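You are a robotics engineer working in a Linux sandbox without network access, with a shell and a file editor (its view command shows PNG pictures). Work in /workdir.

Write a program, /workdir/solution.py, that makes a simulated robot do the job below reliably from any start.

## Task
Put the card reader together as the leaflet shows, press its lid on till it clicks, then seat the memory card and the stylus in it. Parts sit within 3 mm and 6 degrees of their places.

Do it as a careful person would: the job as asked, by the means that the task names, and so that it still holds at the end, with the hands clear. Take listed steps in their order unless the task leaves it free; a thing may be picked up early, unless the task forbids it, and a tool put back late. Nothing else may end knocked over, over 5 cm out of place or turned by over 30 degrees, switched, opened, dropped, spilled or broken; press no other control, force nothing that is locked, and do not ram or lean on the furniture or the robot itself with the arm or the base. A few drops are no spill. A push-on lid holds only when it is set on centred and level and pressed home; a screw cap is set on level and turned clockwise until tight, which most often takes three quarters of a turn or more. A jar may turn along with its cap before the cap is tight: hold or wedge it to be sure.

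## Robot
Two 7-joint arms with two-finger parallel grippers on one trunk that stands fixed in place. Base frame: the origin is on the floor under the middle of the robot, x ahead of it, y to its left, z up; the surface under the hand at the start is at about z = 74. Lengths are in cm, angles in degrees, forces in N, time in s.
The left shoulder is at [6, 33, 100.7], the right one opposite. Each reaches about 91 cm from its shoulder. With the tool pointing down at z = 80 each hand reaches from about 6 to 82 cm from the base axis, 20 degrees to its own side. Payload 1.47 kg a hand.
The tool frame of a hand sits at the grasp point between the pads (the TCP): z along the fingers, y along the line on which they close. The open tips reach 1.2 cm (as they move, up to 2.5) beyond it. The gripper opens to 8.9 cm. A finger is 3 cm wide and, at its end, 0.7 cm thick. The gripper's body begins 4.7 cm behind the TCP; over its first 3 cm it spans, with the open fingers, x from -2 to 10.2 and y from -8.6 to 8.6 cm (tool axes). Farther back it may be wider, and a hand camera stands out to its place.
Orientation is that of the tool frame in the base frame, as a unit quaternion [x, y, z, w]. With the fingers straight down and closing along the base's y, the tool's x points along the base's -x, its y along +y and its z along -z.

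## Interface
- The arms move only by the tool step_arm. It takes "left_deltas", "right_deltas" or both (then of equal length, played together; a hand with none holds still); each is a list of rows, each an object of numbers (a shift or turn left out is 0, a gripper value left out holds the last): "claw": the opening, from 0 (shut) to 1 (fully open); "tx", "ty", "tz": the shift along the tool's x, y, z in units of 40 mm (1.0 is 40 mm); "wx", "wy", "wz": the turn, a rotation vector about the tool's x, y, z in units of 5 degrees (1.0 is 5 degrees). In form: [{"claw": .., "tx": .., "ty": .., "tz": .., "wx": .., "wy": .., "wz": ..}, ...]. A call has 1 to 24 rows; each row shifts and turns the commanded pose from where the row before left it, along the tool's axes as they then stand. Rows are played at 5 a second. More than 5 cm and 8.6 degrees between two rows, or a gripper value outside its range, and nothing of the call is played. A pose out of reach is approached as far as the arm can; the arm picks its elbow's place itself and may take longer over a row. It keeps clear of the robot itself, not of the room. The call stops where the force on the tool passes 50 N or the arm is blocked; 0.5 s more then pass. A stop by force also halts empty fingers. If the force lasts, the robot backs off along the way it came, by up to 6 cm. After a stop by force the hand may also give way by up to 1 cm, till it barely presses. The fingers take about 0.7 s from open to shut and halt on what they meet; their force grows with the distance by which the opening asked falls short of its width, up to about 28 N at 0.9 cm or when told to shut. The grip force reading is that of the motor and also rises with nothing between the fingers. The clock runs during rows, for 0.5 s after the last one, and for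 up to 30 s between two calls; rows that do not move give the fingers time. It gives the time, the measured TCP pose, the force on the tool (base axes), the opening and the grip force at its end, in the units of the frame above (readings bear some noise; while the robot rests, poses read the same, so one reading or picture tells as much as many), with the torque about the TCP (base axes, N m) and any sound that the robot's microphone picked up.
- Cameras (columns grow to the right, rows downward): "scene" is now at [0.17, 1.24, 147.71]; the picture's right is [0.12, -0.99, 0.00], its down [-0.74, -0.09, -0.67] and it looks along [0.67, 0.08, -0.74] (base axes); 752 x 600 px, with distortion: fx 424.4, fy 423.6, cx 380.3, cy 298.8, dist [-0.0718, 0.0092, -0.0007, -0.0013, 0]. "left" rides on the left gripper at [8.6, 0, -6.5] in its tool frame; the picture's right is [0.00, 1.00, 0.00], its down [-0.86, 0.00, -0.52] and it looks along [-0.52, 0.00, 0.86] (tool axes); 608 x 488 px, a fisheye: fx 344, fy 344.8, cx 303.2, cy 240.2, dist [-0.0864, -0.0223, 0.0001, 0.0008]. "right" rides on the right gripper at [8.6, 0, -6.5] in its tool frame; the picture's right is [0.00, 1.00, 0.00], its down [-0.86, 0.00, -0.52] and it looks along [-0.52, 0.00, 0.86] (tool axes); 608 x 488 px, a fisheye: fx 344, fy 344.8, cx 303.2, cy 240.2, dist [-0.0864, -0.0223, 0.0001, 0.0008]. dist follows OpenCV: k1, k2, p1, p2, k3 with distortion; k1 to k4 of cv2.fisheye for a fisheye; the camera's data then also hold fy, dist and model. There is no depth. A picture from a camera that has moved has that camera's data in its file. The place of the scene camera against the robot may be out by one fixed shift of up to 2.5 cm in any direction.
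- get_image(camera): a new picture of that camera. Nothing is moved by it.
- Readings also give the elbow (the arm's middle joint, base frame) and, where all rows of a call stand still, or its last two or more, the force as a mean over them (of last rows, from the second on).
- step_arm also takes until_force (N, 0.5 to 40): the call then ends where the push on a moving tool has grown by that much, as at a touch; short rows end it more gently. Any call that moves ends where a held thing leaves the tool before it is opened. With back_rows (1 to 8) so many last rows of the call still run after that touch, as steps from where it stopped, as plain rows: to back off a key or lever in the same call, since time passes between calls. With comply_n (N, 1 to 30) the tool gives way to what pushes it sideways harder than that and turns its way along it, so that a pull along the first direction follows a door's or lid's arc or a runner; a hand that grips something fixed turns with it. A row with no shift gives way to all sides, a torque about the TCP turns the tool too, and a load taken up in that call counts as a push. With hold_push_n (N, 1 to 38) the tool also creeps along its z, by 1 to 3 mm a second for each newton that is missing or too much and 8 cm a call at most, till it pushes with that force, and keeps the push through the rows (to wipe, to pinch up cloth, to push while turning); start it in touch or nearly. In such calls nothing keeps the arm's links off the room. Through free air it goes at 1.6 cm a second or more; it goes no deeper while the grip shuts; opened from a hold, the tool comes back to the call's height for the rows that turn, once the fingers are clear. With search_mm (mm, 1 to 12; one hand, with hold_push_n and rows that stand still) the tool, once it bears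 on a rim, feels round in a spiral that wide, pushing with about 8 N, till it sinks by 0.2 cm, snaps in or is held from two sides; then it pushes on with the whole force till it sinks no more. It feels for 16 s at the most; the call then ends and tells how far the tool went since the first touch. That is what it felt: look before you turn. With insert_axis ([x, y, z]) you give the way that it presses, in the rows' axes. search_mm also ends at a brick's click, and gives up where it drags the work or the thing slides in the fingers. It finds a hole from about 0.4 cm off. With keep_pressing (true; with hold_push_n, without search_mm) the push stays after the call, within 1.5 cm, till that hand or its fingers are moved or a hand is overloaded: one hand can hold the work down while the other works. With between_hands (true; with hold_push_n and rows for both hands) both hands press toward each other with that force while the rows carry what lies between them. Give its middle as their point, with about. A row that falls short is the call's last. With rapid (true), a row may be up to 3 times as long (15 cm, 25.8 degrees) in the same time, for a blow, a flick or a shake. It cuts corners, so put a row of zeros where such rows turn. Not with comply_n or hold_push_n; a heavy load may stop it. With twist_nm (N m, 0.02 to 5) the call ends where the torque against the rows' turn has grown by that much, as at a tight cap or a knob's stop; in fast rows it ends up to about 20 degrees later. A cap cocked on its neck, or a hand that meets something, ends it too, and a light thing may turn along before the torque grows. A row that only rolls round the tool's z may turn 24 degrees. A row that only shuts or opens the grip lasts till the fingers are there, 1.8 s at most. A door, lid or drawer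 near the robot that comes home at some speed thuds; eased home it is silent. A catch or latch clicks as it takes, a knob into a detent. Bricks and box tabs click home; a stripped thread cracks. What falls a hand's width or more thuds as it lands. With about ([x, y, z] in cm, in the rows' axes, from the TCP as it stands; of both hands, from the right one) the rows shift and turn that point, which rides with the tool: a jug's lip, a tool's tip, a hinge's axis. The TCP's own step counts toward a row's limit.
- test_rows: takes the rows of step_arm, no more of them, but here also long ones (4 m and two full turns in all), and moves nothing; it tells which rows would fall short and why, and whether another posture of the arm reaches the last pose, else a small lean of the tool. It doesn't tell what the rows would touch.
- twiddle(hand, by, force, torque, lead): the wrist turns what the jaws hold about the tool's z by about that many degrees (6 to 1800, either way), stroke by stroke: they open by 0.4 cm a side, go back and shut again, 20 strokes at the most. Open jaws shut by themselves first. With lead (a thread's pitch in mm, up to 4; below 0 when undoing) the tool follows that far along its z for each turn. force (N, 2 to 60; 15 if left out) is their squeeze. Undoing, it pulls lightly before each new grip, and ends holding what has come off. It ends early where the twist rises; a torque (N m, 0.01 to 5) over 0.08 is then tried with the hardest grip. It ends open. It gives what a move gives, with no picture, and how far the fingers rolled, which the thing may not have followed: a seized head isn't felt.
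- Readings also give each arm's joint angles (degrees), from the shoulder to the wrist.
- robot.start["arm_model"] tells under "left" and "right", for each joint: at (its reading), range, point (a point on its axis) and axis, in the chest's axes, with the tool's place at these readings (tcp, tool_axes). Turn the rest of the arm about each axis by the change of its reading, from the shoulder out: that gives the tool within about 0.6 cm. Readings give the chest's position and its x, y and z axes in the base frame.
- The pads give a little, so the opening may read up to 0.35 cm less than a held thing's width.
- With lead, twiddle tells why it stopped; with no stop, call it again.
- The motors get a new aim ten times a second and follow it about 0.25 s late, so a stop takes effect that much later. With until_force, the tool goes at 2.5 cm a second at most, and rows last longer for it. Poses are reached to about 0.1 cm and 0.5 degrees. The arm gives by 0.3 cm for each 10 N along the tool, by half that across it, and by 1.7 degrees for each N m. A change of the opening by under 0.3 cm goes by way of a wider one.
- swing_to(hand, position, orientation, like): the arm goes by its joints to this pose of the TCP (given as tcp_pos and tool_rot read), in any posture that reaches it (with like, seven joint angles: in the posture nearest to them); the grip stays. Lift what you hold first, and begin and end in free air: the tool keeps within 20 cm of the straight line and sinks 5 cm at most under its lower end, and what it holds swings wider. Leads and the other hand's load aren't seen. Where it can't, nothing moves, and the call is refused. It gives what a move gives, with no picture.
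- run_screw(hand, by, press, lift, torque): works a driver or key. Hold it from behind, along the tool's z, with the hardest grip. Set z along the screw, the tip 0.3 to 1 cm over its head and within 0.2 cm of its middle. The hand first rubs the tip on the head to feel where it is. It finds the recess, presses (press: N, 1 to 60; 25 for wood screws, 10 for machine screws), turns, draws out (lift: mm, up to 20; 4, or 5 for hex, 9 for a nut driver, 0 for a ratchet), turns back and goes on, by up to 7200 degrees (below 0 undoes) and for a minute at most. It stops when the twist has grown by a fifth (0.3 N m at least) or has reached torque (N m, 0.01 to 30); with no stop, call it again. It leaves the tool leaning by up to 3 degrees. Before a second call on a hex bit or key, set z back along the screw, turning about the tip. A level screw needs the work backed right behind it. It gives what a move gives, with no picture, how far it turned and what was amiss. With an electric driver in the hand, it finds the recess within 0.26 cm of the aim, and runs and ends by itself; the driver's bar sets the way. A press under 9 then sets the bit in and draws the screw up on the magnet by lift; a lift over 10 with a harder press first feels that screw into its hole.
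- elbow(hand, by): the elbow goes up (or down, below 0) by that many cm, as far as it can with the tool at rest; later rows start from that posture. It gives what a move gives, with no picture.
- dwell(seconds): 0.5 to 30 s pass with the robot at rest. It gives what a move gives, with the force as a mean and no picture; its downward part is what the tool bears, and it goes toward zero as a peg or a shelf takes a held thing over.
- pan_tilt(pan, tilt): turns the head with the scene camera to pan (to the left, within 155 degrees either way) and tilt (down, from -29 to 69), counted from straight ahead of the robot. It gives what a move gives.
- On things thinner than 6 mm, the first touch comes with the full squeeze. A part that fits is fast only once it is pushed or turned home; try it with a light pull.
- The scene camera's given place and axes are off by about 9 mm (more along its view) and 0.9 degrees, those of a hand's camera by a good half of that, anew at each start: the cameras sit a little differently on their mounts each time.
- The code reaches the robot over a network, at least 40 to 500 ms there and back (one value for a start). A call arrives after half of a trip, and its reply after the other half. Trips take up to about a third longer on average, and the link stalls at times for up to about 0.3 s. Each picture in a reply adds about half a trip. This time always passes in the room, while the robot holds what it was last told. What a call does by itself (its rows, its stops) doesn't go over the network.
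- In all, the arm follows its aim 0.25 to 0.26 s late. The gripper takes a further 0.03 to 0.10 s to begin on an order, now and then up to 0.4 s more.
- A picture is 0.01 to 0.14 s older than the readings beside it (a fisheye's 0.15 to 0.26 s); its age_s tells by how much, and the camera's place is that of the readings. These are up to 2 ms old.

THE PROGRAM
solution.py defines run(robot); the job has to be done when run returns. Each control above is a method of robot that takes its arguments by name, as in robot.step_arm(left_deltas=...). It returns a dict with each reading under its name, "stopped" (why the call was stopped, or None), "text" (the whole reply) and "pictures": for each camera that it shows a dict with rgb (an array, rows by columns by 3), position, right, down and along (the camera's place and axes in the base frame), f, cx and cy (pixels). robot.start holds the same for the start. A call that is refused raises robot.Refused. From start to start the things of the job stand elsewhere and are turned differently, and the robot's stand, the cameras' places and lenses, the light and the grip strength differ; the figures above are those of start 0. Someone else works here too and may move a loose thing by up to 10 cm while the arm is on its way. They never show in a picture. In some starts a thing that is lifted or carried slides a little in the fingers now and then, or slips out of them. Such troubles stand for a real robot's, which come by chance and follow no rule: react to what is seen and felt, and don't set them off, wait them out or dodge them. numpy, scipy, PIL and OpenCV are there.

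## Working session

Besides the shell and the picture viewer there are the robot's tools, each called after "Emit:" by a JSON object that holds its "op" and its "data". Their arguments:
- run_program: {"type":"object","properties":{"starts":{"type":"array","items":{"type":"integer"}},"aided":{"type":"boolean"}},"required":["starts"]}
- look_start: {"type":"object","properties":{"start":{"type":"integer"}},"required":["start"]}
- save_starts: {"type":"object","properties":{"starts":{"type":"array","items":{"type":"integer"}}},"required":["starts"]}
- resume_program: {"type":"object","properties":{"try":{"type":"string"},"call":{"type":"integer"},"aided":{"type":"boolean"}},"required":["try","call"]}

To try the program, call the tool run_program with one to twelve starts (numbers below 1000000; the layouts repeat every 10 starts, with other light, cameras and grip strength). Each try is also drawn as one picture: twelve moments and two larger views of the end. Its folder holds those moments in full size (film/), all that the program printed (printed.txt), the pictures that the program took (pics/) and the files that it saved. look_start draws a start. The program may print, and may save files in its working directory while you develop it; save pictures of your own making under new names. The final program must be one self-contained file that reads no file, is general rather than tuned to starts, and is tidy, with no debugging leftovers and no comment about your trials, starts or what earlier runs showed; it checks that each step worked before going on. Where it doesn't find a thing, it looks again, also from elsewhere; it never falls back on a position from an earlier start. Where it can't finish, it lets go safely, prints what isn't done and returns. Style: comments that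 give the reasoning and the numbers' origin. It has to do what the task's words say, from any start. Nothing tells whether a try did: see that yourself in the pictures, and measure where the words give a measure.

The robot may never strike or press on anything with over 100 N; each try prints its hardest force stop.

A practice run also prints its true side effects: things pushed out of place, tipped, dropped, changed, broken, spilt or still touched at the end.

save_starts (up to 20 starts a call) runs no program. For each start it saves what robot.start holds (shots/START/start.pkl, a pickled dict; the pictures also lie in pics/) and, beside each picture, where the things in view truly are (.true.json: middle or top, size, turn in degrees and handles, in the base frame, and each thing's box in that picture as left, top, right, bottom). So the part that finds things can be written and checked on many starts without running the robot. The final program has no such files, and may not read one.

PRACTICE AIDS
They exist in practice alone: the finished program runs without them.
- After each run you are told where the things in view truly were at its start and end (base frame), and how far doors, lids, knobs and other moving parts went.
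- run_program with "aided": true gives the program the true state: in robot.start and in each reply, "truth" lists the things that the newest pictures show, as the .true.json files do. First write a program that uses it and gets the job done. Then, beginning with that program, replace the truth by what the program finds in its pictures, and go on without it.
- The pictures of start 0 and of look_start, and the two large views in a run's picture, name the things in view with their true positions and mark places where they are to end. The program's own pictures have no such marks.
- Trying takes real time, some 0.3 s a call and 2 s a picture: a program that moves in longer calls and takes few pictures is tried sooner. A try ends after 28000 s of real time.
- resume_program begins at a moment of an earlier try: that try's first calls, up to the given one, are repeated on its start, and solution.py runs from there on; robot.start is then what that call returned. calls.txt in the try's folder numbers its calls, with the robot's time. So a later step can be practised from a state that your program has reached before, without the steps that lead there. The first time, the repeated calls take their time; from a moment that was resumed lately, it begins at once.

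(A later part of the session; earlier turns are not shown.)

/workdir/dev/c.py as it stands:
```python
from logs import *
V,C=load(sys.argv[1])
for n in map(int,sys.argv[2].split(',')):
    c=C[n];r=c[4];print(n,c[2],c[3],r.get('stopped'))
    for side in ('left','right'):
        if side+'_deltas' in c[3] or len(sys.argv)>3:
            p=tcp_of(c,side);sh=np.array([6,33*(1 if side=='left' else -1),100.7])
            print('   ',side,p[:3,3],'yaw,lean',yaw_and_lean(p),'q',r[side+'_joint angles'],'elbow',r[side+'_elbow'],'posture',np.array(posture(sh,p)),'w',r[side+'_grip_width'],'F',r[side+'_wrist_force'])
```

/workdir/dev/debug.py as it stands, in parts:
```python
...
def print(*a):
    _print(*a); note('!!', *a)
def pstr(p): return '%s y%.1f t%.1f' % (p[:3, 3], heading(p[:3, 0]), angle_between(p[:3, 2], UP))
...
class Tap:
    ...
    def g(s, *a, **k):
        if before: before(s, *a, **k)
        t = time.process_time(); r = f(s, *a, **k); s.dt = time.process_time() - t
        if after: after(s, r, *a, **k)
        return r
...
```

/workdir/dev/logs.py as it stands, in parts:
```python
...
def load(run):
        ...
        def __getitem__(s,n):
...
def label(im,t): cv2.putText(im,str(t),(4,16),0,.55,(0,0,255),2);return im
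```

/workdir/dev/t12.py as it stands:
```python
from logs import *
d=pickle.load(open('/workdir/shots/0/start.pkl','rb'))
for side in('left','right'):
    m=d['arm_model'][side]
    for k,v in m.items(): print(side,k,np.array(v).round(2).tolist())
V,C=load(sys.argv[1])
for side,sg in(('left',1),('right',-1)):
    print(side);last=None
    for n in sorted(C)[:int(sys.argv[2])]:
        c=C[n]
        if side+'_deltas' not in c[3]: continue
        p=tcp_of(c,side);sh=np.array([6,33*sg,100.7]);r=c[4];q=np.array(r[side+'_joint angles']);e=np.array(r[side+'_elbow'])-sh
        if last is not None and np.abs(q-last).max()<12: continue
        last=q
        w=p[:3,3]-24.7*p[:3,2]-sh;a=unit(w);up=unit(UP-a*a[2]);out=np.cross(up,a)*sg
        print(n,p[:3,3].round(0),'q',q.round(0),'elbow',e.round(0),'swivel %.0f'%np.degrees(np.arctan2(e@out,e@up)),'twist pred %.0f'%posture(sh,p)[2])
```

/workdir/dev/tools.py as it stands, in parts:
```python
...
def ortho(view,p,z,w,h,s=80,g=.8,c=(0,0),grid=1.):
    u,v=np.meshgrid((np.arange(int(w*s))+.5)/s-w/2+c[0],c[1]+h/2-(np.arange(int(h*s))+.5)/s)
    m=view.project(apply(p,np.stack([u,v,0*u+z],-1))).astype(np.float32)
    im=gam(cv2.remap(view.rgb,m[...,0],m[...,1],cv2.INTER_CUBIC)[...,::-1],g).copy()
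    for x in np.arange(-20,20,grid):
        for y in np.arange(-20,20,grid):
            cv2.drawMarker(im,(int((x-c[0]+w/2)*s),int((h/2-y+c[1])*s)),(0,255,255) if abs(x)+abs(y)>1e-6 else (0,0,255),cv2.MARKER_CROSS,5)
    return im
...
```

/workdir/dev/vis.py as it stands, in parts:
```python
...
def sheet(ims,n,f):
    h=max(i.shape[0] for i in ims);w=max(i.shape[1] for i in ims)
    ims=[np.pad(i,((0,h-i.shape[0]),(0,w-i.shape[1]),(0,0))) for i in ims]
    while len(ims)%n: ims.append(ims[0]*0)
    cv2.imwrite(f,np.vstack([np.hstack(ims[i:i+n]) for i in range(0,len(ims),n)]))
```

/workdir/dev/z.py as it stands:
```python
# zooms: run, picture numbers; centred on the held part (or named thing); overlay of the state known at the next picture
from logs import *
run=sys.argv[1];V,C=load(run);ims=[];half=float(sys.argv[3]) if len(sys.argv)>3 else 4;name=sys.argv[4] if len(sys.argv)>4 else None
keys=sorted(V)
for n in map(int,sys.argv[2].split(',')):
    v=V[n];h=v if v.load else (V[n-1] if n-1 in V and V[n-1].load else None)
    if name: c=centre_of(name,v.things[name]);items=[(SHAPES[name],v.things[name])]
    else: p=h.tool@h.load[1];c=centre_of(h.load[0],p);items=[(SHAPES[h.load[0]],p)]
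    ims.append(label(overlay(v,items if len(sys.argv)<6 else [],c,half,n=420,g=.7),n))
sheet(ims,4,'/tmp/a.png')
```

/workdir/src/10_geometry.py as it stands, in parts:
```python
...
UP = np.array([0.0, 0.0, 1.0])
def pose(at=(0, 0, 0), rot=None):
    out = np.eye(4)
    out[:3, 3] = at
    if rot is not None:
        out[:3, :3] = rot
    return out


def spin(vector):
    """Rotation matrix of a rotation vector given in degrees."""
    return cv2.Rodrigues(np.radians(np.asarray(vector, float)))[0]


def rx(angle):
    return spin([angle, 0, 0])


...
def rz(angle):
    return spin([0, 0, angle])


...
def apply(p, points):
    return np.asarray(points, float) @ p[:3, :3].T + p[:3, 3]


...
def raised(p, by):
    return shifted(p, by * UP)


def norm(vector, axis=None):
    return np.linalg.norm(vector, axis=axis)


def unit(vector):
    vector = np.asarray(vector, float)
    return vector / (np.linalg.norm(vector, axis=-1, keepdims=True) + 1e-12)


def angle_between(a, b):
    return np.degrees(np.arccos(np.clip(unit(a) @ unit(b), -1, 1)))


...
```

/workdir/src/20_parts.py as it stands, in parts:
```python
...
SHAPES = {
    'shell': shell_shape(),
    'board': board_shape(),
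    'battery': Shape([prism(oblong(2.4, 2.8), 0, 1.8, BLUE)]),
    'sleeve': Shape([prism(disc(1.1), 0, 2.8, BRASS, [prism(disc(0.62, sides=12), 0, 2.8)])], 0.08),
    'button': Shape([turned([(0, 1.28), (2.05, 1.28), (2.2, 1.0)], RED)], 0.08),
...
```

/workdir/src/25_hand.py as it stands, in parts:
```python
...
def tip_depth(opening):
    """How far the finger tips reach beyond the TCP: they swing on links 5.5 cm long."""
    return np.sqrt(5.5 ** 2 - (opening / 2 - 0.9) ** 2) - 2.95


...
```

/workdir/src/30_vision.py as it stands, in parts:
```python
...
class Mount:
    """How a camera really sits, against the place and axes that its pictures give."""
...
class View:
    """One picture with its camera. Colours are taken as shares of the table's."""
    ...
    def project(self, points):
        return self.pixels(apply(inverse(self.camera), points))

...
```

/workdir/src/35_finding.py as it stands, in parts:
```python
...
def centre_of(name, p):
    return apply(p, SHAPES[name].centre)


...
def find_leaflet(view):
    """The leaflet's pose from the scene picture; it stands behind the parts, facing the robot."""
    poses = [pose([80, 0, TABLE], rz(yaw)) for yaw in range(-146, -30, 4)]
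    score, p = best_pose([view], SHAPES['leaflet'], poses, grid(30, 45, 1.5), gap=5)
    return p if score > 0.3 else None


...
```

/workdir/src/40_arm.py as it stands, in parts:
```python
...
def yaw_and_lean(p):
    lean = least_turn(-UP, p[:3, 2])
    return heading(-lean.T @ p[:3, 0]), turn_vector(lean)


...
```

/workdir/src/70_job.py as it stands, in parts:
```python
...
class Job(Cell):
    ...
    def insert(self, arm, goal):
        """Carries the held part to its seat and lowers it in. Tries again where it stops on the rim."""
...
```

```bash
cd /workdir; export OMP_NUM_THREADS=1; sed -i 's/np.array(v).round(2).tolist()/v/' dev/t12.py; python dev/t12.py 010_start0 290
```

```text
left at [76.44, -20.45, -54.71, 119.35, -17.3, 73.53, -151.43]
left range [[-175.0, 175.0], [-116.0, 118.0], [-175.0, 175.0], [-3.0, 181.0], [-175.0, 175.0], [-95.0, 178.0], [-175.0, 175.0]]
left point [[6.0, 33.0, 0.0], [6.0, 33.0, 0.0], [3.6, 42.95, 27.45], [8.43, 41.19, 28.51], [40.23, 26.52, 25.9], [40.23, 26.52, 25.9], [46.91, 22.89, 16.21]]
left axis [[0.0, 0.0, -1.0], [0.9721, 0.2345, 0.0], [0.0819, -0.3397, -0.937], [0.3822, 0.8789, -0.2852], [-0.8424, 0.4583, 0.2833], [0.4779, 0.8784, 0.0], [-0.0002, 0.0001, 1.0]]
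left slides [False, False, False, False, False, False, False]
left tcp [46.91, 22.89, 1.23]
left tool_axes [[-1.0, -0.0004, -0.0002], [-0.0004, 1.0, -0.0001], [0.0002, -0.0001, -1.0]]
right at [47.06, -8.91, -18.02, 116.31, -2.88, 72.2, -149.9]
right range [[-175.0, 175.0], [-116.0, 118.0], [-175.0, 175.0], [-3.0, 181.0], [-175.0, 175.0], [-95.0, 178.0], [-175.0, 175.0]]
right point [[6.0, -33.0, 0.0], [6.0, -33.0, 0.0], [2.91, -36.32, 28.95], [7.46, -33.82, 29.72], [37.9, -16.6, 26.62], [37.9, -16.6, 26.62], [44.48, -12.79, 16.92]]
right axis [[0.0, 0.0, 1.0], [-0.732, 0.6813, 0.0], [-0.1056, -0.1134, 0.9879], [-0.488, 0.8715, 0.0479], [0.8235, 0.4779, -0.3057], [-0.5019, 0.8649, 0.0], [-0.0001, 0.0, -1.0]]
right slides [False, False, False, False, False, False, False]
right tcp [44.48, -12.79, 1.94]
right tool_axes [[-1.0, -0.0005, 0.0001], [-0.0005, 1.0, 0.0], [-0.0001, 0.0, -1.0]]
left
1 [39. 47. 98.] q [ 30. -33. -45. 136. -24.  71. -72.] elbow [-9.  9. 27.] swivel 26 twist pred -93
4 [45. 37. 89.] q [ 47. -23. -60. 146.  -3.  40. -70.] elbow [-3. 10. 28.] swivel 21 twist pred -92
6 [48. 14. 89.] q [ 82.   3. -65. 131.  30.  46. -94.] elbow [ 5. -3. 29.] swivel -4 twist pred -91
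8 [72. 16. 89.] q [  33.   53.  -46.   64.   56.   79. -102.] elbow [ 23. -11.  14.] swivel -38 twist pred -89
10 [69. 39. 89.] q [  28.   45.  -56.   87.   59.   72. -101.] elbow [22. -7. 18.] swivel -39 twist pred -83
12 [39. 47. 98.] q [  94.   39. -128.  134.   31.   74. -120.] elbow [  3. -16.  25.] swivel -35 twist pred -93
22 [69.  1. 83.] q [  47.   60.  -46.   64.   63.   70. -109.] elbow [ 22. -17.  11.] swivel -43 twist pred -95
26 [68. -6. 81.] q [ 44.  68. -44.  50.  64.  75. -99.] elbow [ 23. -17.   7.] swivel -46 twist pred -88
30 [47. -9. 81.] q [ 99.  68. -74.  91.  57.  72.  53.] elbow [  1. -28.   9.] swivel -66 twist pred 92
31 [ 44. -10.  79.] q [105.  73. -77.  92.  58.  74.  81.] elbow [ -3. -28.   8.] swivel -70 twist pred 124
38 [39. 47. 98.] q [ 126.   26. -152.  136.   12.   67. -104.] elbow [-3. -8. 28.] swivel -13 twist pred -92
54 [66. 11. 85.] q [ 161.  -45. -135.   90.  -15.   51.  -66.] elbow [23.  4. 18.] swivel 31 twist pred -89
56 [39. 47. 98.] q [ 118.   27. -147.  136.   16.   68. -108.] elbow [ -2. -10.  28.] swivel -17 twist pred -94
85 [45. 17. 87.] q [ 74.  22. -70. 124.  50.  76.  36.] elbow [  9. -11.  27.] swivel -21 twist pred 49
97 [39. 47. 98.] q [ 119.   27. -147.  136.   15.   68. -107.] elbow [-2. -9. 28.] swivel -16 twist pred -93
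110 [50. 16. 87.] q [ 137.  -27. -123.  117.    9.   58.   67.] elbow [14.  7. 25.] swivel 22 twist pred 50
125 [39. 47. 98.] q [ 117.   28. -145.  136.   16.   68. -108.] elbow [ -1. -10.  28.] swivel -18 twist pred -93
136 [42. 23. 88.] q [ 105.   31. -109.  143.   62.   72.   30.] elbow [  1. -14.  26.] swivel -30 twist pred 47
137 [43. 20. 87.] q [ 102.   31. -102.  142.   69.   72.   47.] elbow [  2. -15.  26.] swivel -31 twist pred 62
148 [39. 44. 97.] q [ 116.   29. -141.  138.   22.   69.  -90.] elbow [ -2. -11.  28.] swivel -20 twist pred -73
149 [39. 47. 98.] q [ 116.   28. -144.  136.   17.   68. -108.] elbow [ -2. -10.  28.] swivel -19 twist pred -93
159 [45. 16. 88.] q [ 80.  25. -76. 124.  53.  78.  36.] elbow [  7. -12.  26.] swivel -25 twist pred 50
172 [39. 47. 98.] q [ 118.   27. -145.  136.   16.   68. -107.] elbow [-2. -9. 28.] swivel -17 twist pred -93
184 [50. 14. 87.] q [ 144.  -32. -125.  109.    3.   67.   62.] elbow [17.  7. 23.] swivel 25 twist pred 44
192 [39. 47. 98.] q [ 116.   28. -144.  137.   17.   68. -109.] elbow [ -1. -10.  28.] swivel -19 twist pred -93
202 [ 40. -23.  83.] q [  97.   56.  -52.   80.   31.   58. -119.] elbow [  1. -26.  14.] swivel -44 twist pred -93
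210 [41. -1. 83.] q [102.  48. -73. 110.  53.  74. -24.] elbow [  0. -23.  19.] swivel -47 twist pred 6
211 [40.  3. 81.] q [101.  52. -76. 115.  57.  79.  -1.] elbow [  1. -24.  17.] swivel -51 twist pred 30
224 [39. 47. 98.] q [ 113.   29. -142.  136.   18.   69. -109.] elbow [ -1. -11.  28.] swivel -19 twist pred -93
235 [43.  4. 85.] q [100.  49. -80. 113.  55.  80.   6.] elbow [  1. -23.  18.] swivel -50 twist pred 36
237 [37.  3. 84.] q [114.  48. -85. 123.  57.  77.   8.] elbow [ -4. -22.  19.] swivel -48 twist pred 40
258 [66. 13. 82.] q [ 61.  70. -75.  79.  67.  80.  69.] elbow [ 18. -22.   9.] swivel -67 twist pred 100
260 [72. 13. 82.] q [ 45.  74. -70.  54.  66.  84.  77.] elbow [ 24. -17.   6.] swivel -67 twist pred 99
266 [52.  7. 82.] q [ 87.  45. -67. 110.  49.  60. -84.] elbow [  6. -22.  20.] swivel -43 twist pred -52
267 [40.  4. 81.] q [ 102.   21.  -62.  132.   28.   42. -159.] elbow [  2. -13.  27.] swivel -20 twist pred -138
290 [39. 47. 98.] q [ 109.   30. -139.  136.   21.   69. -112.] elbow [ -1. -12.  27.] swivel -22 twist pred -94
right
2 [ 39. -47.  98.] q [  9. -26. -29. 136. -13.  67. -82.] elbow [-8. -4. 28.] swivel 14 twist pred 93
13 [ 45. -33.  89.] q [ 23. -15. -30. 148.  16.  38. -79.] elbow [-2. -4. 29.] swivel 9 twist pred 87
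15 [ 50. -12.  89.] q [ 38.   6. -18. 126.  28.  46. -90.] elbow [ 7.  4. 29.] swivel -3 twist pred 88
17 [ 71. -11.  89.] q [ 31.  39. -22.  81.  35.  53. -64.] elbow [20. 10. 20.] swivel -18 twist pred 56
19 [ 71. -33.  89.] q [ 14.  36. -25.  86.  38.  59. -86.] elbow [21.  3. 21.] swivel -17 twist pred 77
21 [ 39. -47.  98.] q [ 16. -27. -34. 136. -16.  68. -79.] elbow [-8. -5. 28.] swivel 17 twist pred 93
39 [ 64. -11.  83.] q [ 30.  35. -16.  94.  29.  50.  84.] elbow [19.  9. 21.] swivel -11 twist pred -91
40 [67. -8. 82.] q [ 31.  42. -16.  85.  32.  51.  98.] elbow [21. 11. 18.] swivel -14 twist pred -106
52 [ 41. -43.  97.] q [ 16. -22. -30. 136. -11.  64. -63.] elbow [-6. -4. 29.] swivel 12 twist pred 74
53 [ 39. -47.  98.] q [ 16. -27. -34. 136. -16.  67. -79.] elbow [-8. -5. 28.] swivel 17 twist pred 93
57 [ 70. -13.  85.] q [ 24.  44. -18.  77.  36.  62. -96.] elbow [22.  8. 18.] swivel -15 twist pred 90
59 [67. -8. 82.] q [ 47.  49. -41.  83.  52.  61.  67.] elbow [19. 16. 16.] swivel -34 twist pred -83
60 [67. -8. 82.] q [ 50.  50. -45.  83.  54.  62.  88.] elbow [19. 17. 16.] swivel -36 twist pred -106
68 [41.  4. 79.] q [ 72.  34. -33. 107.  32.  60.  21.] elbow [ 9. 18. 22.] swivel -19 twist pred -34
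75 [54. -5. 82.] q [ 62.  31. -36. 107.  24.  49.  -9.] elbow [12. 15. 23.] swivel -19 twist pred -7
77 [59. -3. 82.] q [ 55.  40. -33.  91.  25.  55.  -9.] elbow [15. 17. 20.] swivel -22 twist pred -6
83 [38.  5. 80.] q [  53.   20.   -3.  121.    2.   39. -132.] elbow [ 9. 11. 26.] swivel -1 twist pred 131
99 [47. 14. 82.] q [ 71.  42. -28.  87.  22.  57.  22.] elbow [10. 21. 19.] swivel -21 twist pred -35
100 [48. 15. 82.] q [ 72.  46. -32.  81.  26.  61.  42.] elbow [10. 22. 17.] swivel -25 twist pred -56
102 [54. 14. 82.] q [ 63.  54. -31.  67.  27.  66.  40.] elbow [14. 22. 14.] swivel -26 twist pred -52
108 [44.  4. 80.] q [  48.   24.   -4.  113.    2.   42. -115.] elbow [11. 12. 24.] swivel -2 twist pred 114
109 [43.  3. 80.] q [  44.   22.    1.  117.   -0.   41. -135.] elbow [12. 11. 25.] swivel 0 twist pred 135
116 [43.  3. 78.] q [  50.   21.   -3.  124.  -11.   29. -125.] elbow [11. 12. 25.] swivel -0 twist pred 123
127 [51.  1. 83.] q [  39.   27.   -3.  104.    2.   49. -125.] elbow [14. 11. 23.] swivel -1 twist pred 124
129 [49. -5. 83.] q [  36.   19.   -3.  116.    1.   45. -128.] elbow [12.  8. 26.] swivel -1 twist pred 127
150 [58.  4. 82.] q [ 53.  44. -24.  82.  19.  58. -10.] elbow [17. 18. 18.] swivel -18 twist pred -1
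152 [53.  0. 82.] q [ 57.  33. -26. 101.  18.  50. -10.] elbow [13. 15. 22.] swivel -15 twist pred -2
158 [38.  3. 81.] q [ 97.  23. -50. 126.  27.  41. 103.] elbow [ 2. 15. 25.] swivel -19 twist pred -122
174 [ 66. -24.  82.] q [ 36.  42. -36.  90.  27.  57.  11.] elbow [20. 11. 19.] swivel -25 twist pred -27
182 [45. -1. 82.] q [  43.   18.   -4.  119.    2.   42. -105.] elbow [11.  9. 26.] swivel -1 twist pred 104
183 [40.  3. 80.] q [  45.   19.    2.  122.   -1.   38. -133.] elbow [10. 10. 26.] swivel 1 twist pred 134
193 [ 45. -13.  82.] q [ 40.  10. -18. 132.  28.  45. -26.] elbow [ 9.  5. 28.] swivel -4 twist pred 24
194 [ 47. -22.  79.] q [ 34.  20. -30. 126.  41.  56.  35.] elbow [13.  6. 26.] swivel -12 twist pred -42
196 [ 47. -21.  78.] q [ 44.  17. -31. 134.  30.  39.  49.] elbow [11.  7. 27.] swivel -11 twist pred -59
201 [ 39. -47.  98.] q [ 38. -37. -50. 134. -29.  73. -67.] elbow [ -9. -12.  26.] swivel 32 twist pred 93
212 [ 39. -15.  89.] q [ 38. -15. -21. 151.  34.  40.  63.] elbow [-1. -3. 30.] swivel 6 twist pred -58
213 [ 39. -11.  87.] q [ 42. -10. -18. 150.  48.  36.  75.] elbow [ 1. -1. 30.] swivel 3 twist pred -72
225 [34. -3. 85.] q [ 39.  -9.   8. 158. -16.  10.   5.] elbow [-0.  1. 29.] swivel -1 twist pred -7
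226 [29.  3. 83.] q [ 44.   4.  24. 142. -58.  39. -63.] elbow [ 3.  6. 29.] swivel 3 twist pred 63
234 [ 39. -47.  98.] q [ 13. -26. -31. 136. -14.  68. -80.] elbow [-8. -5. 28.] swivel 15 twist pred 93
244 [ 38. -15.  89.] q [ 13. -19.   4. 153.  43.  44.  58.] elbow [-4. -1. 29.] swivel -0 twist pred -59
245 [ 38. -11.  88.] q [ 16. -14.   8. 152.  53.  40.  72.] elbow [-2.  0. 29.] swivel -2 twist pred -74
256 [ 39. -43.  97.] q [  9. -27. -25. 140.  -8.  66. -61.] elbow [-9. -4. 28.] swivel 13 twist pred 72
257 [ 39. -47.  98.] q [ 11. -26. -29. 136. -14.  67. -81.] elbow [-8. -4. 28.] swivel 14 twist pred 92
268 [ 40. -14.  88.] q [ 13. -12.   5. 149.  43.  43.  57.] elbow [-1. -0. 29.] swivel -0 twist pred -58
269 [ 40. -10.  87.] q [ 16.  -8.   8. 147.  53.  39.  71.] elbow [ 1.  1. 30.] swivel -1 twist pred -72
278 [ 39. -43.  97.] q [  8. -25. -24. 139.  -7.  66. -63.] elbow [-8. -3. 29.] swivel 11 twist pred 72
279 [ 39. -47.  98.] q [  9. -25. -28. 136. -12.  67. -82.] elbow [-8. -4. 28.] swivel 13 twist pred 93
280 [50. -6. 87.] q [ 24.  25.  -4. 102.  32.  72.  49.] elbow [15.  6. 24.] swivel -3 twist pred -50
```

```bash
cd /workdir; export OMP_NUM_THREADS=1; ls shots; cat > dev/t13.py <<'E'
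from logs import *
ims=[]
for s in range(10):
    d=pickle.load(open(f'/workdir/shots/{s}/start.pkl','rb'));v=View(d['pictures']['scene'],Mount())
    im=np.ascontiguousarray(v.rgb[...,::-1]).copy()
    L=find_leaflet(v);c=apply(L,SHAPES['leaflet'].corners);print(s,c[[0,1,4,5]].round(0).tolist(),d['left_joint angles'],d['right_joint angles'])
    for p in([45,60,74],[45,-60,74],[45,70,74],[45,-70,74]):
        cv2.circle(im,tuple(int(x) for x in v.project(np.array(p,float))),5,(0,0,255),-1)
    ims.append(label(cv2.resize(im,None,fx=.6,fy=.6,interpolation=cv2.INTER_AREA),s))
sheet(ims,4,'/tmp/a.png')
E
python dev/t13.py
```

```text
0
1
10
11
12
13
14
15
16
17
18
19
2
3
4
5
6
7
8
9
0 [[80.0, 24.0, 74.0], [83.0, -18.0, 74.0], [95.0, 25.0, 100.0], [98.0, -17.0, 100.0]] [76.4, -20.5, -54.7, 119.4, -17.3, 73.5, -151.4] [47.1, -8.9, -18.0, 116.3, -2.9, 72.2, -149.9]
1 [[79.0, 19.0, 74.0], [81.0, -22.0, 74.0], [94.0, 21.0, 100.0], [97.0, -21.0, 100.0]] [63.0, -41.4, -35.2, 125.1, -22.4, 90.6, -145.1] [83.4, -16.9, -50.9, 119.1, -13.7, 72.3, -142.1]
2 [[87.0, 25.0, 74.0], [85.0, -16.0, 74.0], [103.0, 24.0, 100.0], [100.0, -18.0, 100.0]] [38.4, -17.6, -15.3, 127.6, -4.9, 69.5, -154.5] [-57.1, 39.9, 83.3, 96.9, -40.2, 80.4, -147.9]
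3 [[68.0, 39.0, 74.0], [68.0, -3.0, 74.0], [83.0, 39.0, 100.0], [83.0, -3.0, 100.0]] [61.0, -22.9, -22.3, 119.3, -8.6, 82.1, -138.5] [80.9, -29.4, -48.3, 122.3, -22.0, 79.1, -139.1]
4 [[79.0, 7.0, 74.0], [90.0, -34.0, 74.0], [93.0, 11.0, 100.0], [105.0, -30.0, 100.0]] [60.6, -19.9, -21.4, 118.7, -7.3, 80.1, -138.4] [84.6, -25.7, -50.5, 118.7, -20.0, 79.0, -138.9]
5 [[89.0, 2.0, 74.0], [77.0, -38.0, 74.0], [103.0, -2.0, 100.0], [92.0, -42.0, 100.0]] [51.9, -8.9, -22.5, 117.0, -3.6, 71.2, -149.2] [85.7, -48.5, -54.8, 128.0, -37.8, 86.1, -134.5]
6 [[79.0, 19.0, 74.0], [84.0, -22.0, 74.0], [94.0, 21.0, 100.0], [99.0, -20.0, 100.0]] [40.3, -12.3, -13.3, 115.8, -2.9, 76.2, -152.0] [77.8, -35.9, -44.8, 122.6, -24.6, 85.0, -138.8]
7 [[85.0, 19.0, 74.0], [87.0, -22.0, 74.0], [100.0, 21.0, 100.0], [103.0, -21.0, 100.0]] [65.6, -28.8, -37.1, 121.7, -17.0, 82.4, -145.5] [78.0, -36.4, -46.0, 125.3, -25.5, 82.5, -138.3]
8 [[79.0, 15.0, 74.0], [87.0, -27.0, 74.0], [93.0, 18.0, 100.0], [102.0, -23.0, 100.0]] [39.9, -14.3, -14.0, 117.5, -3.5, 76.4, -152.8] [83.1, -21.4, -50.7, 120.8, -17.1, 73.9, -140.7]
9 [[73.0, 30.0, 74.0], [87.0, -9.0, 74.0], [87.0, 35.0, 100.0], [101.0, -4.0, 100.0]] [36.5, -24.1, -15.5, 121.5, -6.3, 81.8, -156.8] [82.8, -22.8, -49.6, 118.8, -17.6, 77.0, -140.5]
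```

View /tmp/a.png

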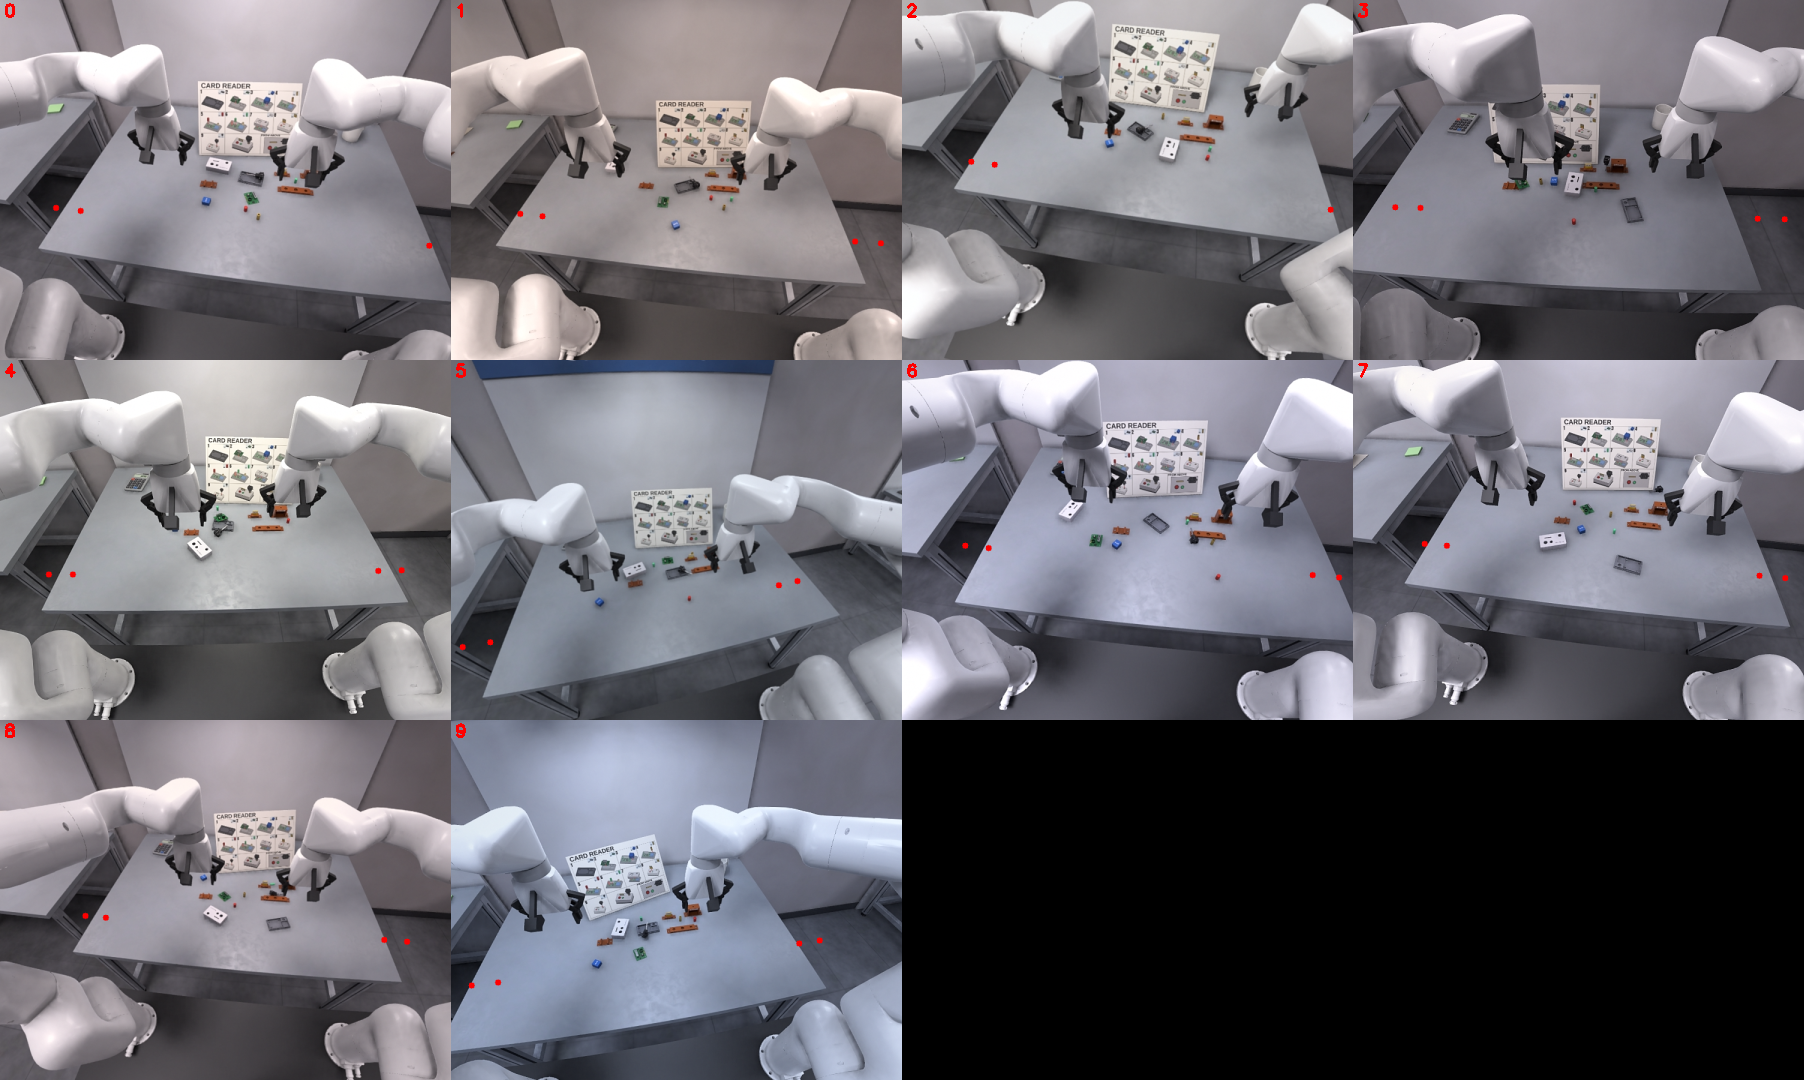

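```bash
cd /workdir; export OMP_NUM_THREADS=1; python dev/c.py 010_start2 137,138,139,140,141 | cut -c1-120; python - <<'E'
import sys; sys.path.insert(0,'/workdir/dev')
from logs import *
V,C=load('010_start0')
for n in (178,186,187,195,200): print(n,V[n].truth.get('pipe') if n in V else None)
for n in (113,114): print(n,V[n].truth.get('battery'))
for n in (41,43,57,58): print(n,(V[n].truth.get('shell'),pstr(V[n].things['shell'])) if n in V else None)
print([ (n,C[n][4]['right_grip_width'],C[n][4]['right_tcp_pos']) for n in range(42,48) if C[n][2]=='step_arm'])
print(sorted(V)[:40])
# forward kinematics
d=pickle.load(open('/workdir/shots/0/start.pkl','rb'))
def fk(side,q):
    m=d['arm_model'][side];T=np.eye(4)
    for a,p,x,v in zip(m['at'],m['point'],m['axis'],q):
        R=spin(np.array(x)*(v-a));T=T@pose(np.array(p)-R@p,R)
    return raised(T@pose(m['tcp'],np.array(m['tool_axes']).T),100.7)
for side in ('left','right'):
  for q in ([-32,0,0,114,0,76,-90],[-32,0,0,114,0,69,-90],[-32,0,0,116,0,67,-90],[-32,0,0,116,0,64,-90]):
    p=fk(side,q);print(side,q,p[:3,3],yaw_and_lean(p))
E
python dev/z.py 010_start0 186,187,113,114 3
```

```text
137 step_arm {'left_deltas': 5} None
    left [76.26  0.9  82.61] yaw,lean (np.float64(9.507567008793137), array([  5.147, -29.708,   0.   ])) q [175.5, -87.
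138 step_arm {'left_deltas': 2} None
    left [76.26  0.9  82.61] yaw,lean (np.float64(9.507567008793137), array([  5.147, -29.708,   0.   ])) q [175.5, -87.
139 step_arm {'left_deltas': 9} None
    left [76.42  1.2  84.16] yaw,lean (np.float64(10.098807615205427), array([  5.067, -29.69 ,   0.   ])) q [175.2, -88
140 step_arm {'right_deltas': 2} None
    right [ 39.21 -47.09  97.92] yaw,lean (np.float64(-110.04413554503091), array([0.094, 0.066, 0.   ])) q [-134.0, 43.
141 step_arm {'right_deltas': 1} None
    right [ 39.21 -47.09  97.92] yaw,lean (np.float64(-110.04413554503091), array([0.094, 0.066, 0.   ])) q [-134.0, 43.
178 None
186 {'name': 'light pipe', 'centre': [39.4, 3.3, 78.0], 'size': [1.0, 1.0, 2.4], 'yaw': 93.0, 'tilt': 0, 'foot_top_z': [76.8, 79.2]}
187 {'name': 'light pipe', 'centre': [39.4, 3.3, 78.0], 'size': [1.0, 1.0, 2.4], 'yaw': 93.0, 'tilt': 0, 'foot_top_z': [76.8, 79.2]}
195 {'name': 'light pipe', 'centre': [47.1, -21.1, 76.6], 'size': [1.0, 1.0, 2.4], 'yaw': -147.0, 'tilt': 26, 'foot_top_z': [75.3, 77.9]}
200 {'name': 'light pipe', 'centre': [47.2, -21.4, 75.2], 'size': [1.0, 1.0, 2.4], 'yaw': -147.0, 'tilt': 0, 'foot_top_z': [74.0, 76.4]}
113 {'name': 'battery pack', 'centre': [42.6, 3.3, 77.1], 'size': [2.4, 2.8, 1.8], 'yaw': -180.0, 'tilt': 0, 'foot_top_z': [76.2, 78.0]}
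114 {'name': 'battery pack', 'centre': [42.6, 3.3, 77.1], 'size': [2.4, 2.8, 1.8], 'yaw': -180.0, 'tilt': 0, 'foot_top_z': [76.2, 78.0]}
41 ({'name': 'reader shell', 'centre': [67.6, -1.1, 74.6], 'size': [9.6, 5.6, 1.3], 'yaw': -99.0, 'tilt': 0, 'foot_top_z': [74.0, 75.3]}, '[67.678 -0.983 74.003] yaw -98.42 tilt 0.00')
43 ({'name': 'reader shell', 'centre': [67.6, -1.1, 74.6], 'size': [9.6, 5.6, 1.3], 'yaw': -99.0, 'tilt': 0, 'foot_top_z': [74.0, 75.3]}, '[67.678 -0.983 74.003] yaw -98.42 tilt 0.00')
57 None
58 ({'name': 'reader shell', 'centre': [67.7, -1.0, 74.6], 'size': [9.6, 5.6, 1.3], 'yaw': -98.0, 'tilt': 0, 'foot_top_z': [74.0, 75.3]}, '[67.642 -1.015 74.001] yaw -98.52 tilt 0.00')
[(42, 8.88, [67.36, -2.32, 81.5]), (44, 5.67, [67.45, -1.73, 79.57]), (45, 5.67, [67.59, -1.56, 76.96]), (46, 5.58, [67.62, -1.55, 76.99]), (47, 6.28, [67.62, -1.55, 76.99])]
[5, 7, 9, 11, 14, 16, 18, 20, 23, 25, 32, 37, 41, 43, 55, 58, 61, 63, 69, 74, 76, 78, 88, 89, 95, 96, 101, 103, 113, 114, 123, 124, 128, 130, 139, 140, 146, 147, 151, 153]
left [-32, 0, 0, 114, 0, 76, -90] [42.373 55.734 97.53 ] (np.float64(122.00052754219762), array([-5.296,  8.478,  0.   ]))
left [-32, 0, 0, 114, 0, 69, -90] [45.    57.376 98.111] (np.float64(122.00051418610488), array([-1.587,  2.542,  0.   ]))
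left [-32, 0, 0, 116, 0, 67, -90] [44.78  57.238 96.913] (np.float64(122.00045610587696), array([-1.587,  2.542,  0.   ]))
left [-32, 0, 0, 116, 0, 64, -90] [45.884 57.927 97.277] (np.float64(122.00045393671145), array([ 0.003, -0.003,  0.   ]))
right [-32, 0, 0, 114, 0, 76, -90] [ 42.371 -55.737  97.531] (np.float64(-121.99671416440722), array([5.296, 8.478, 0.   ]))
right [-32, 0, 0, 114, 0, 69, -90] [ 44.999 -57.379  98.112] (np.float64(-121.99625915303565), array([1.586, 2.542, 0.   ]))
right [-32, 0, 0, 116, 0, 67, -90] [ 44.778 -57.242  96.915] (np.float64(-121.99613007461788), array([1.586, 2.542, 0.   ]))
right [-32, 0, 0, 116, 0, 64, -90] [ 45.882 -57.932  97.279] (np.float64(-121.99593485798195), array([-0.003, -0.002,  0.   ]))
```

View /tmp/a.png

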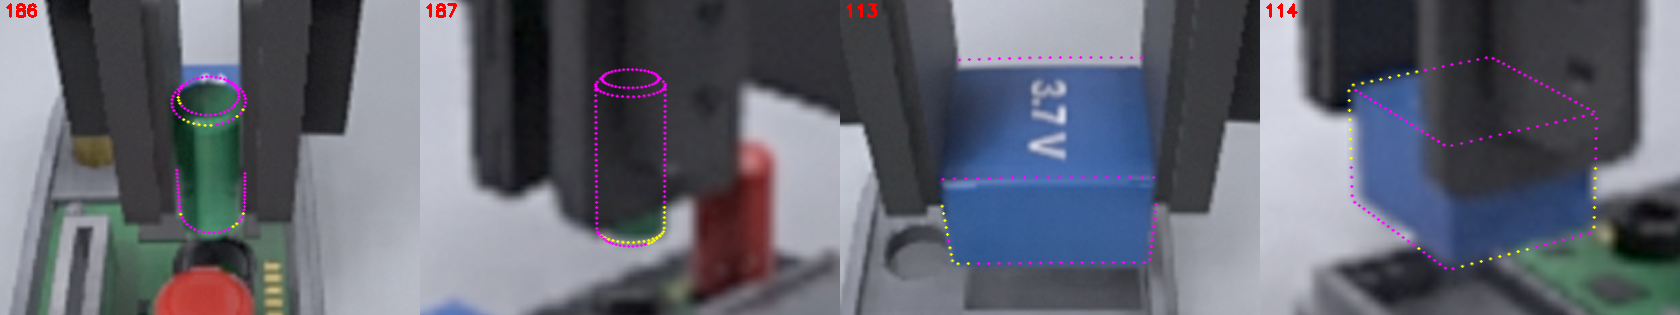

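```bash
cd /workdir; export OMP_NUM_THREADS=1; cat > dev/t14.py <<'E'
from logs import *
for run in ('008_start7','010_start0','010_start1','010_start2','010_start3','010_start8'):
    try: V,C=load(run)
    except Exception as e: print(run,e); continue
    for n in sorted(V):
        e=dict.__getitem__(V,n)
        if isinstance(e,View): l=e.load
        else: l=e[3]
        if not l: continue
        v=V[n];t=v.truth.get(l[0])
        if not t: continue
        p=v.tool@l[1];c=centre_of(l[0],p);d=(np.array(t['centre'])-c)@v.tool[:3,:3]
        tip=tip_depth(1.0);cor=apply(l[1],SHAPES[l[0]].corners)
        print(run,n,l[0],'true-est (tool) mm',(10*d).round(1),'tilt est %.0f true %d'%(angle_between(p[:3,2],UP),t['tilt']),'depth %.1f out %.1f'%(tip-cor[:,2].min(),cor[:,2].max()-tip))
E
python dev/t14.py; grep -E "!!|picked|sight held|left the tool" runs/009_start6/notes.txt | cut -c1-170
```

```text
010_start0 32 stylus true-est (tool) mm [-1.3  0.1  2.7] tilt est 90 true 85 depth 2.2 out 0.8
010_start0 69 shell true-est (tool) mm [ 0.6  0.7 -0.1] tilt est 0 true 0 depth 1.6 out 2.0
010_start0 88 board true-est (tool) mm [ 0.5  0.  -0.4] tilt est 0 true 0 depth 0.7 out 0.9
010_start0 113 battery true-est (tool) mm [ 1.2 -0.5  0.5] tilt est 0 true 0 depth 0.5 out 1.3
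010_start0 139 sleeve true-est (tool) mm [ 1.3 -0.  -0.1] tilt est 0 true 1 depth 0.6 out 2.2
010_start0 162 button true-est (tool) mm [1.5 0.1 0.6] tilt est 0 true 0 depth 1.2 out 1.0
010_start0 186 pipe true-est (tool) mm [ 1.1 -0.5 -0.6] tilt est 0 true 0 depth 1.5 out 0.9
010_start0 195 pipe true-est (tool) mm [ 3.1  0.3 -0.7] tilt est 0 true 26 depth 1.5 out 1.0
010_start0 215 pipe true-est (tool) mm [-0.3 -0.2 -0.4] tilt est 0 true 0 depth 0.8 out 1.7
010_start0 247 button true-est (tool) mm [-1.1  0.4  0.5] tilt est 0 true 3 depth 1.0 out 1.4
010_start0 271 lid true-est (tool) mm [-0.6  0.1  0. ] tilt est 0 true 0 depth 1.5 out 0.9
010_start0 304 lid true-est (tool) mm [-0.9  0.1 -1.2] tilt est 0 true 0 depth 1.6 out 0.8
010_start0 901 lid true-est (tool) mm [-1.2 -0.  -1.3] tilt est 0 true 1 depth 1.6 out 0.8
010_start1 31 stylus true-est (tool) mm [2.1 0.7 2.9] tilt est 90 true 84 depth 2.6 out 0.4
010_start1 48 shell true-est (tool) mm [-1.4  0.2 -0.4] tilt est 0 true 0 depth 0.9 out 0.4
010_start1 102 board true-est (tool) mm [-1.  -0.6 -0.5] tilt est 0 true 1 depth 0.6 out 1.0
010_start1 125 battery true-est (tool) mm [ 0.1  0.3 -0.1] tilt est 0 true 0 depth 0.5 out 1.3
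010_start1 148 sleeve true-est (tool) mm [-1.7  0.5 -0.3] tilt est 0 true 0 depth 0.8 out 2.0
010_start1 171 button true-est (tool) mm [-0.8  0.9  1.4] tilt est 0 true 0 depth 1.4 out 0.8
010_start1 194 pipe true-est (tool) mm [0.  0.4 0. ] tilt est 0 true 0 depth 1.5 out 0.9
010_start1 220 lid true-est (tool) mm [ 0.8  1.5 -0.4] tilt est 0 true 0 depth 1.4 out 1.0
010_start1 255 lid true-est (tool) mm [-0.7  0.5  0.6] tilt est 0 true 1 depth 1.6 out 0.8
010_start1 811 lid true-est (tool) mm [-0.2  1.6  0. ] tilt est 0 true 1 depth 1.6 out 0.8
010_start2 32 stylus true-est (tool) mm [-1.   1.9  1.6] tilt est 90 true 90 depth 2.2 out 0.6
010_start2 48 shell true-est (tool) mm [-1.2 -0.2 -0.3] tilt est 0 true 0 depth 0.9 out 0.4
010_start2 87 board true-est (tool) mm [-0.5 -0.   0. ] tilt est 0 true 0 depth 0.7 out 0.9
010_start2 123 battery true-est (tool) mm [-0.6 -0.1 -0. ] tilt est 0 true 0 depth 0.4 out 1.4
010_start3 31 shell true-est (tool) mm [-0.2  0.6 -0.2] tilt est 0 true 0 depth 0.9 out 0.4
010_start3 49 board true-est (tool) mm [ 1.3  0.7 -0.7] tilt est 0 true 1 depth 0.7 out 0.9
010_start3 71 battery true-est (tool) mm [-1.4  0.8  0.4] tilt est 0 true 0 depth 0.4 out 1.4
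010_start3 96 sleeve true-est (tool) mm [ 0.   0.6 -1. ] tilt est 0 true 1 depth 0.8 out 2.0
010_start3 120 button true-est (tool) mm [-0.5  0.2  0.7] tilt est 0 true 0 depth 1.8 out 0.7
010_start3 143 pipe true-est (tool) mm [-1.  -0.3  0.3] tilt est 0 true 1 depth 1.1 out 1.3
010_start3 165 lid true-est (tool) mm [-0.1 -0.2 -0.5] tilt est 0 true 0 depth 1.5 out 0.9
010_start8 51 shell true-est (tool) mm [ 1.1  0.3 -0.2] tilt est 0 true 1 depth 0.8 out 0.5
010_start8 70 board true-est (tool) mm [-0.9 -0.2 -0.7] tilt est 0 true 0 depth 0.4 out 1.1
010_start8 94 battery true-est (tool) mm [-0.6 -0.1  0.1] tilt est 0 true 0 depth 0.5 out 1.3
010_start8 117 sleeve true-est (tool) mm [-0.   0.4 -0.1] tilt est 0 true 1 depth 0.8 out 2.0
010_start8 142 button true-est (tool) mm [0.4 0.5 0.1] tilt est 0 true 0 depth 1.4 out 0.8
010_start8 149 button true-est (tool) mm [0.8 1.1 0.2] tilt est 0 true 1 depth 1.4 out 0.8
010_start8 168 pipe true-est (tool) mm [-2.1 -0.7 -0.5] tilt est 90 true 91 depth 0.5 out 0.4
010_start8 191 pipe true-est (tool) mm [-0.9 -1.1  0.8] tilt est 0 true 1 depth 0.7 out 1.7
010_start8 208 pipe true-est (tool) mm [ 1.1 -0.3  0.6] tilt est 0 true 0 depth 1.5 out 0.9
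010_start8 243 lid true-est (tool) mm [ 1.3 -0.4  0.3] tilt est 0 true 0 depth 1.3 out 1.1
010_start8 275 lid true-est (tool) mm [-0.3 -0.5 -0.1] tilt est 0 true 0 depth 1.6 out 0.8
010_start8 844 lid true-est (tool) mm [ 0.5 -0.6 -0.5] tilt est 0 true 0 depth 1.6 out 0.8
[28] picked shell [62.96 -3.25 73.91] y48.8 t0.0 w 5.01 vs plan mm[ 0.   0.  -0.9] deg[ 0.  0. -0.]
[44] picked board [51.91 18.94 73.89] y-179.0 t0.0 w 0.79 vs plan mm[ 0.   0.  -0.1] deg[ 0. -0. -0.]
[51]  sight held mm[-1.   0.3  1. ] deg[-0.1  0.   0.3] reader mm[ 0.2  0.1 -0.1] deg[ 0.  -0.   0.2] home [43.37 -0.93 77.88]
[67] picked battery [50.31 10.71 73.93] y56.9 t0.0 w 2.82 vs plan mm[-0.   0.   1.3] deg[-0.  0. -0.]
[73]  sight held mm[-1.5 -0.4 -0.1] deg[0.3 1.4 0.3] reader mm[-1.8 -1.4 -0.4] deg[-0.1  0.  -1.5] home [49.37 -3.15 77.74]
[90] picked sleeve [ 54.99 -24.57  73.94] y-21.4 t0.0 w 1.08 vs plan mm[-0.   0.  -1.3] deg[  0.  -0. 135.]
[92]    stop {} [ 52.98 -16.84  82.31] F [0.3, 0.4, 0.3] w 0.0 stopped in row 10 (right hand): the held thing left the tool
[92] !! sleeve: the right arm did not arrive: stopped in row 10 (right hand): the held thing left the tool; the commanded pose is now the measured one
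[107] picked sleeve [ 54.32 -21.66  73.97] y-9.1 t0.0 w 1.04 vs plan mm[-0.  -0.  -0.1] deg[  0.  -0. -75.]
[114]  sight held mm[-0.1  0.7  0.8] deg[-0.3  0.1 -0. ] reader mm[ 0.1 -0.6  0. ] deg[-0.  -0.   0.3] home [49.13 -0.74 78.69]
[130] picked button [ 40.58 -24.9   73.91] y10.4 t0.0 w 1.27 vs plan mm[-0.   0.   0.4] deg[  0.  -0. -90.]
[136]  sight held mm[-0.1 -3.4  5.1] deg[-4.9  0.1 -0. ] reader mm[0.8 1.1 0. ] deg[ 0.   0.  -0.1] home [43.49 -2.99 78.52]
[136] !! button: the button has slid too far in the fingers
[138]    stop {} [43.36 -3.07 83.73] F [0.8, -0.2, -0.1] w 0.0 stopped in row 9 (left hand): the held thing left the tool
[141] !! button: the left arm did not arrive: fell short
[146] !! button: the left arm did not arrive: fell short
[162] picked button [39.25 -3.99 74.5 ] y94.8 t82.6 w 1.32 vs plan mm[-0.5 -0.   0.1] deg[ 0. -0. -0.]
[169]  sight held mm[-1.3  1.  -0.4] deg[ 0.6  8.9 -0.3] reader mm[ 1.4 -0.   0. ] deg[-0.  -0.   0.1] home [41.16 -2.98 78.03]
[171] !! button: the button left the fingers
[190] picked button [49.06 -8.88 74.58] y96.0 t90.0 w 1.25 vs plan mm[-0.6 -0.   0. ] deg[0. 0. 0.]
[205] picked button [ 44.41 -20.32  74.54] y52.0 t90.0 w 1.31 vs plan mm[ 0.5  0.  -0. ] deg[ 0. -0. -0.]
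[211]  sight held mm[-0.   0.6 -0.8] deg[ 0.5 -0.7 -0.2] reader mm[ 1.  -0.8  0. ] deg[ 0.   0.  -0.1] home [41.47 -2.95 78.41]
[226] picked pipe [ 64.01 -15.41  73.96] y-6.0 t0.0 w 1.03 vs plan mm[-0.   0.  -1.5] deg[   0.    0. -135.]
[228]    stop {} [49.24 -5.63 83.13] F [0.6, 1.1, 0.3] w 0.01 stopped in row 24 (right hand): the held thing left the tool
[228] !! pipe: the right arm did not arrive: stopped in row 24 (right hand): the held thing left the tool; the commanded pose is now the measured one
[236] !! pipe: there is no way to get hold of the pipe
[240] !! pipe: there is no way to get hold of the pipe
[244] !! pipe: there is no way to get hold of the pipe
[248] !! pipe: there is no way to get hold of the pipe
[252] !! pipe: there is no way to get hold of the pipe
[256] !! pipe: there is no way to get hold of the pipe
[260] !! pipe: there is no way to get hold of the pipe
[264] !! pipe: there is no way to get hold of the pipe
[268] !! pipe: there is no way to get hold of the pipe
[272] !! pipe: there is no way to get hold of the pipe
[276] !! pipe: there is no way to get hold of the pipe
[280] !! pipe: there is no way to get hold of the pipe
[285] !! Not in place: pipe, lid, card, stylus
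```

```bash
cd /workdir; export OMP_NUM_THREADS=1; cat > dev/t15.py <<'E'
from logs import *
ims=[];keep=[]
for run in ('010_start0','010_start1','010_start2','010_start3','010_start4','010_start8','009_start6','009_start7'):
    V,C=load(run);c=[]
    first=min(n for n in V if n>20); P0=V[first].things['stylus']
    for n in sorted(V):
        e=dict.__getitem__(V,n)
        if isinstance(e,View): th,ld,g=e.things,e.load,e.given
        else: th,ld,g=e[2],e[3],e[1]['given']
        P=P0 if n<=20 else th['stylus']
        if ld and ld[0]=='stylus': continue
        q=apply(P,[0,0,6.2]);to=q-g[:3,3];f=-unit(to)@P[:3,1]
        if angle_between(to,g[:3,2])<42 and abs(f)>.3 and norm(to)<33: c.append((norm(to)/abs(f)**.5,n,f,P))
    c.sort(key=lambda x:x[0])
    sel=[x for x in c if x[2]>0];sel=sel[:2]+sel[2:][::max(1,len(sel)//3)][:2];neg=[x for x in c if x[2]<0][:4]
    for d,n,f,P in sel+neg:
        v=V[n]
        if n<=20: v.mount.error=V[min(k for k in V if k>20 and V[k].side==v.side)].mount.error
        Q=P if f>0 else P@pose(rot=rz(180))
        ims.append(label(ortho(v,Q@pose([0,1.05,6.1],rx(90)),0,3.4,2.4,s=55,g=.5,grid=100),'%s %d %.1f %d'%(run[-1],n,f,d*abs(f)**.5)))
sheet(ims,10,'/tmp/a.png')
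E
python dev/t15.py
```

```text
Traceback (most recent call last):
  File "/workdir/dev/t15.py", line 18, in <module>
    if n<=20: v.mount.error=V[min(k for k in V if k>20 and V[k].side==v.side)].mount.error
                              ~~~^^^^^^^^^^^^^^^^^^^^^^^^^^^^^^^^^^^^^^^^^^^^
ValueError: min() iterable argument is empty
```

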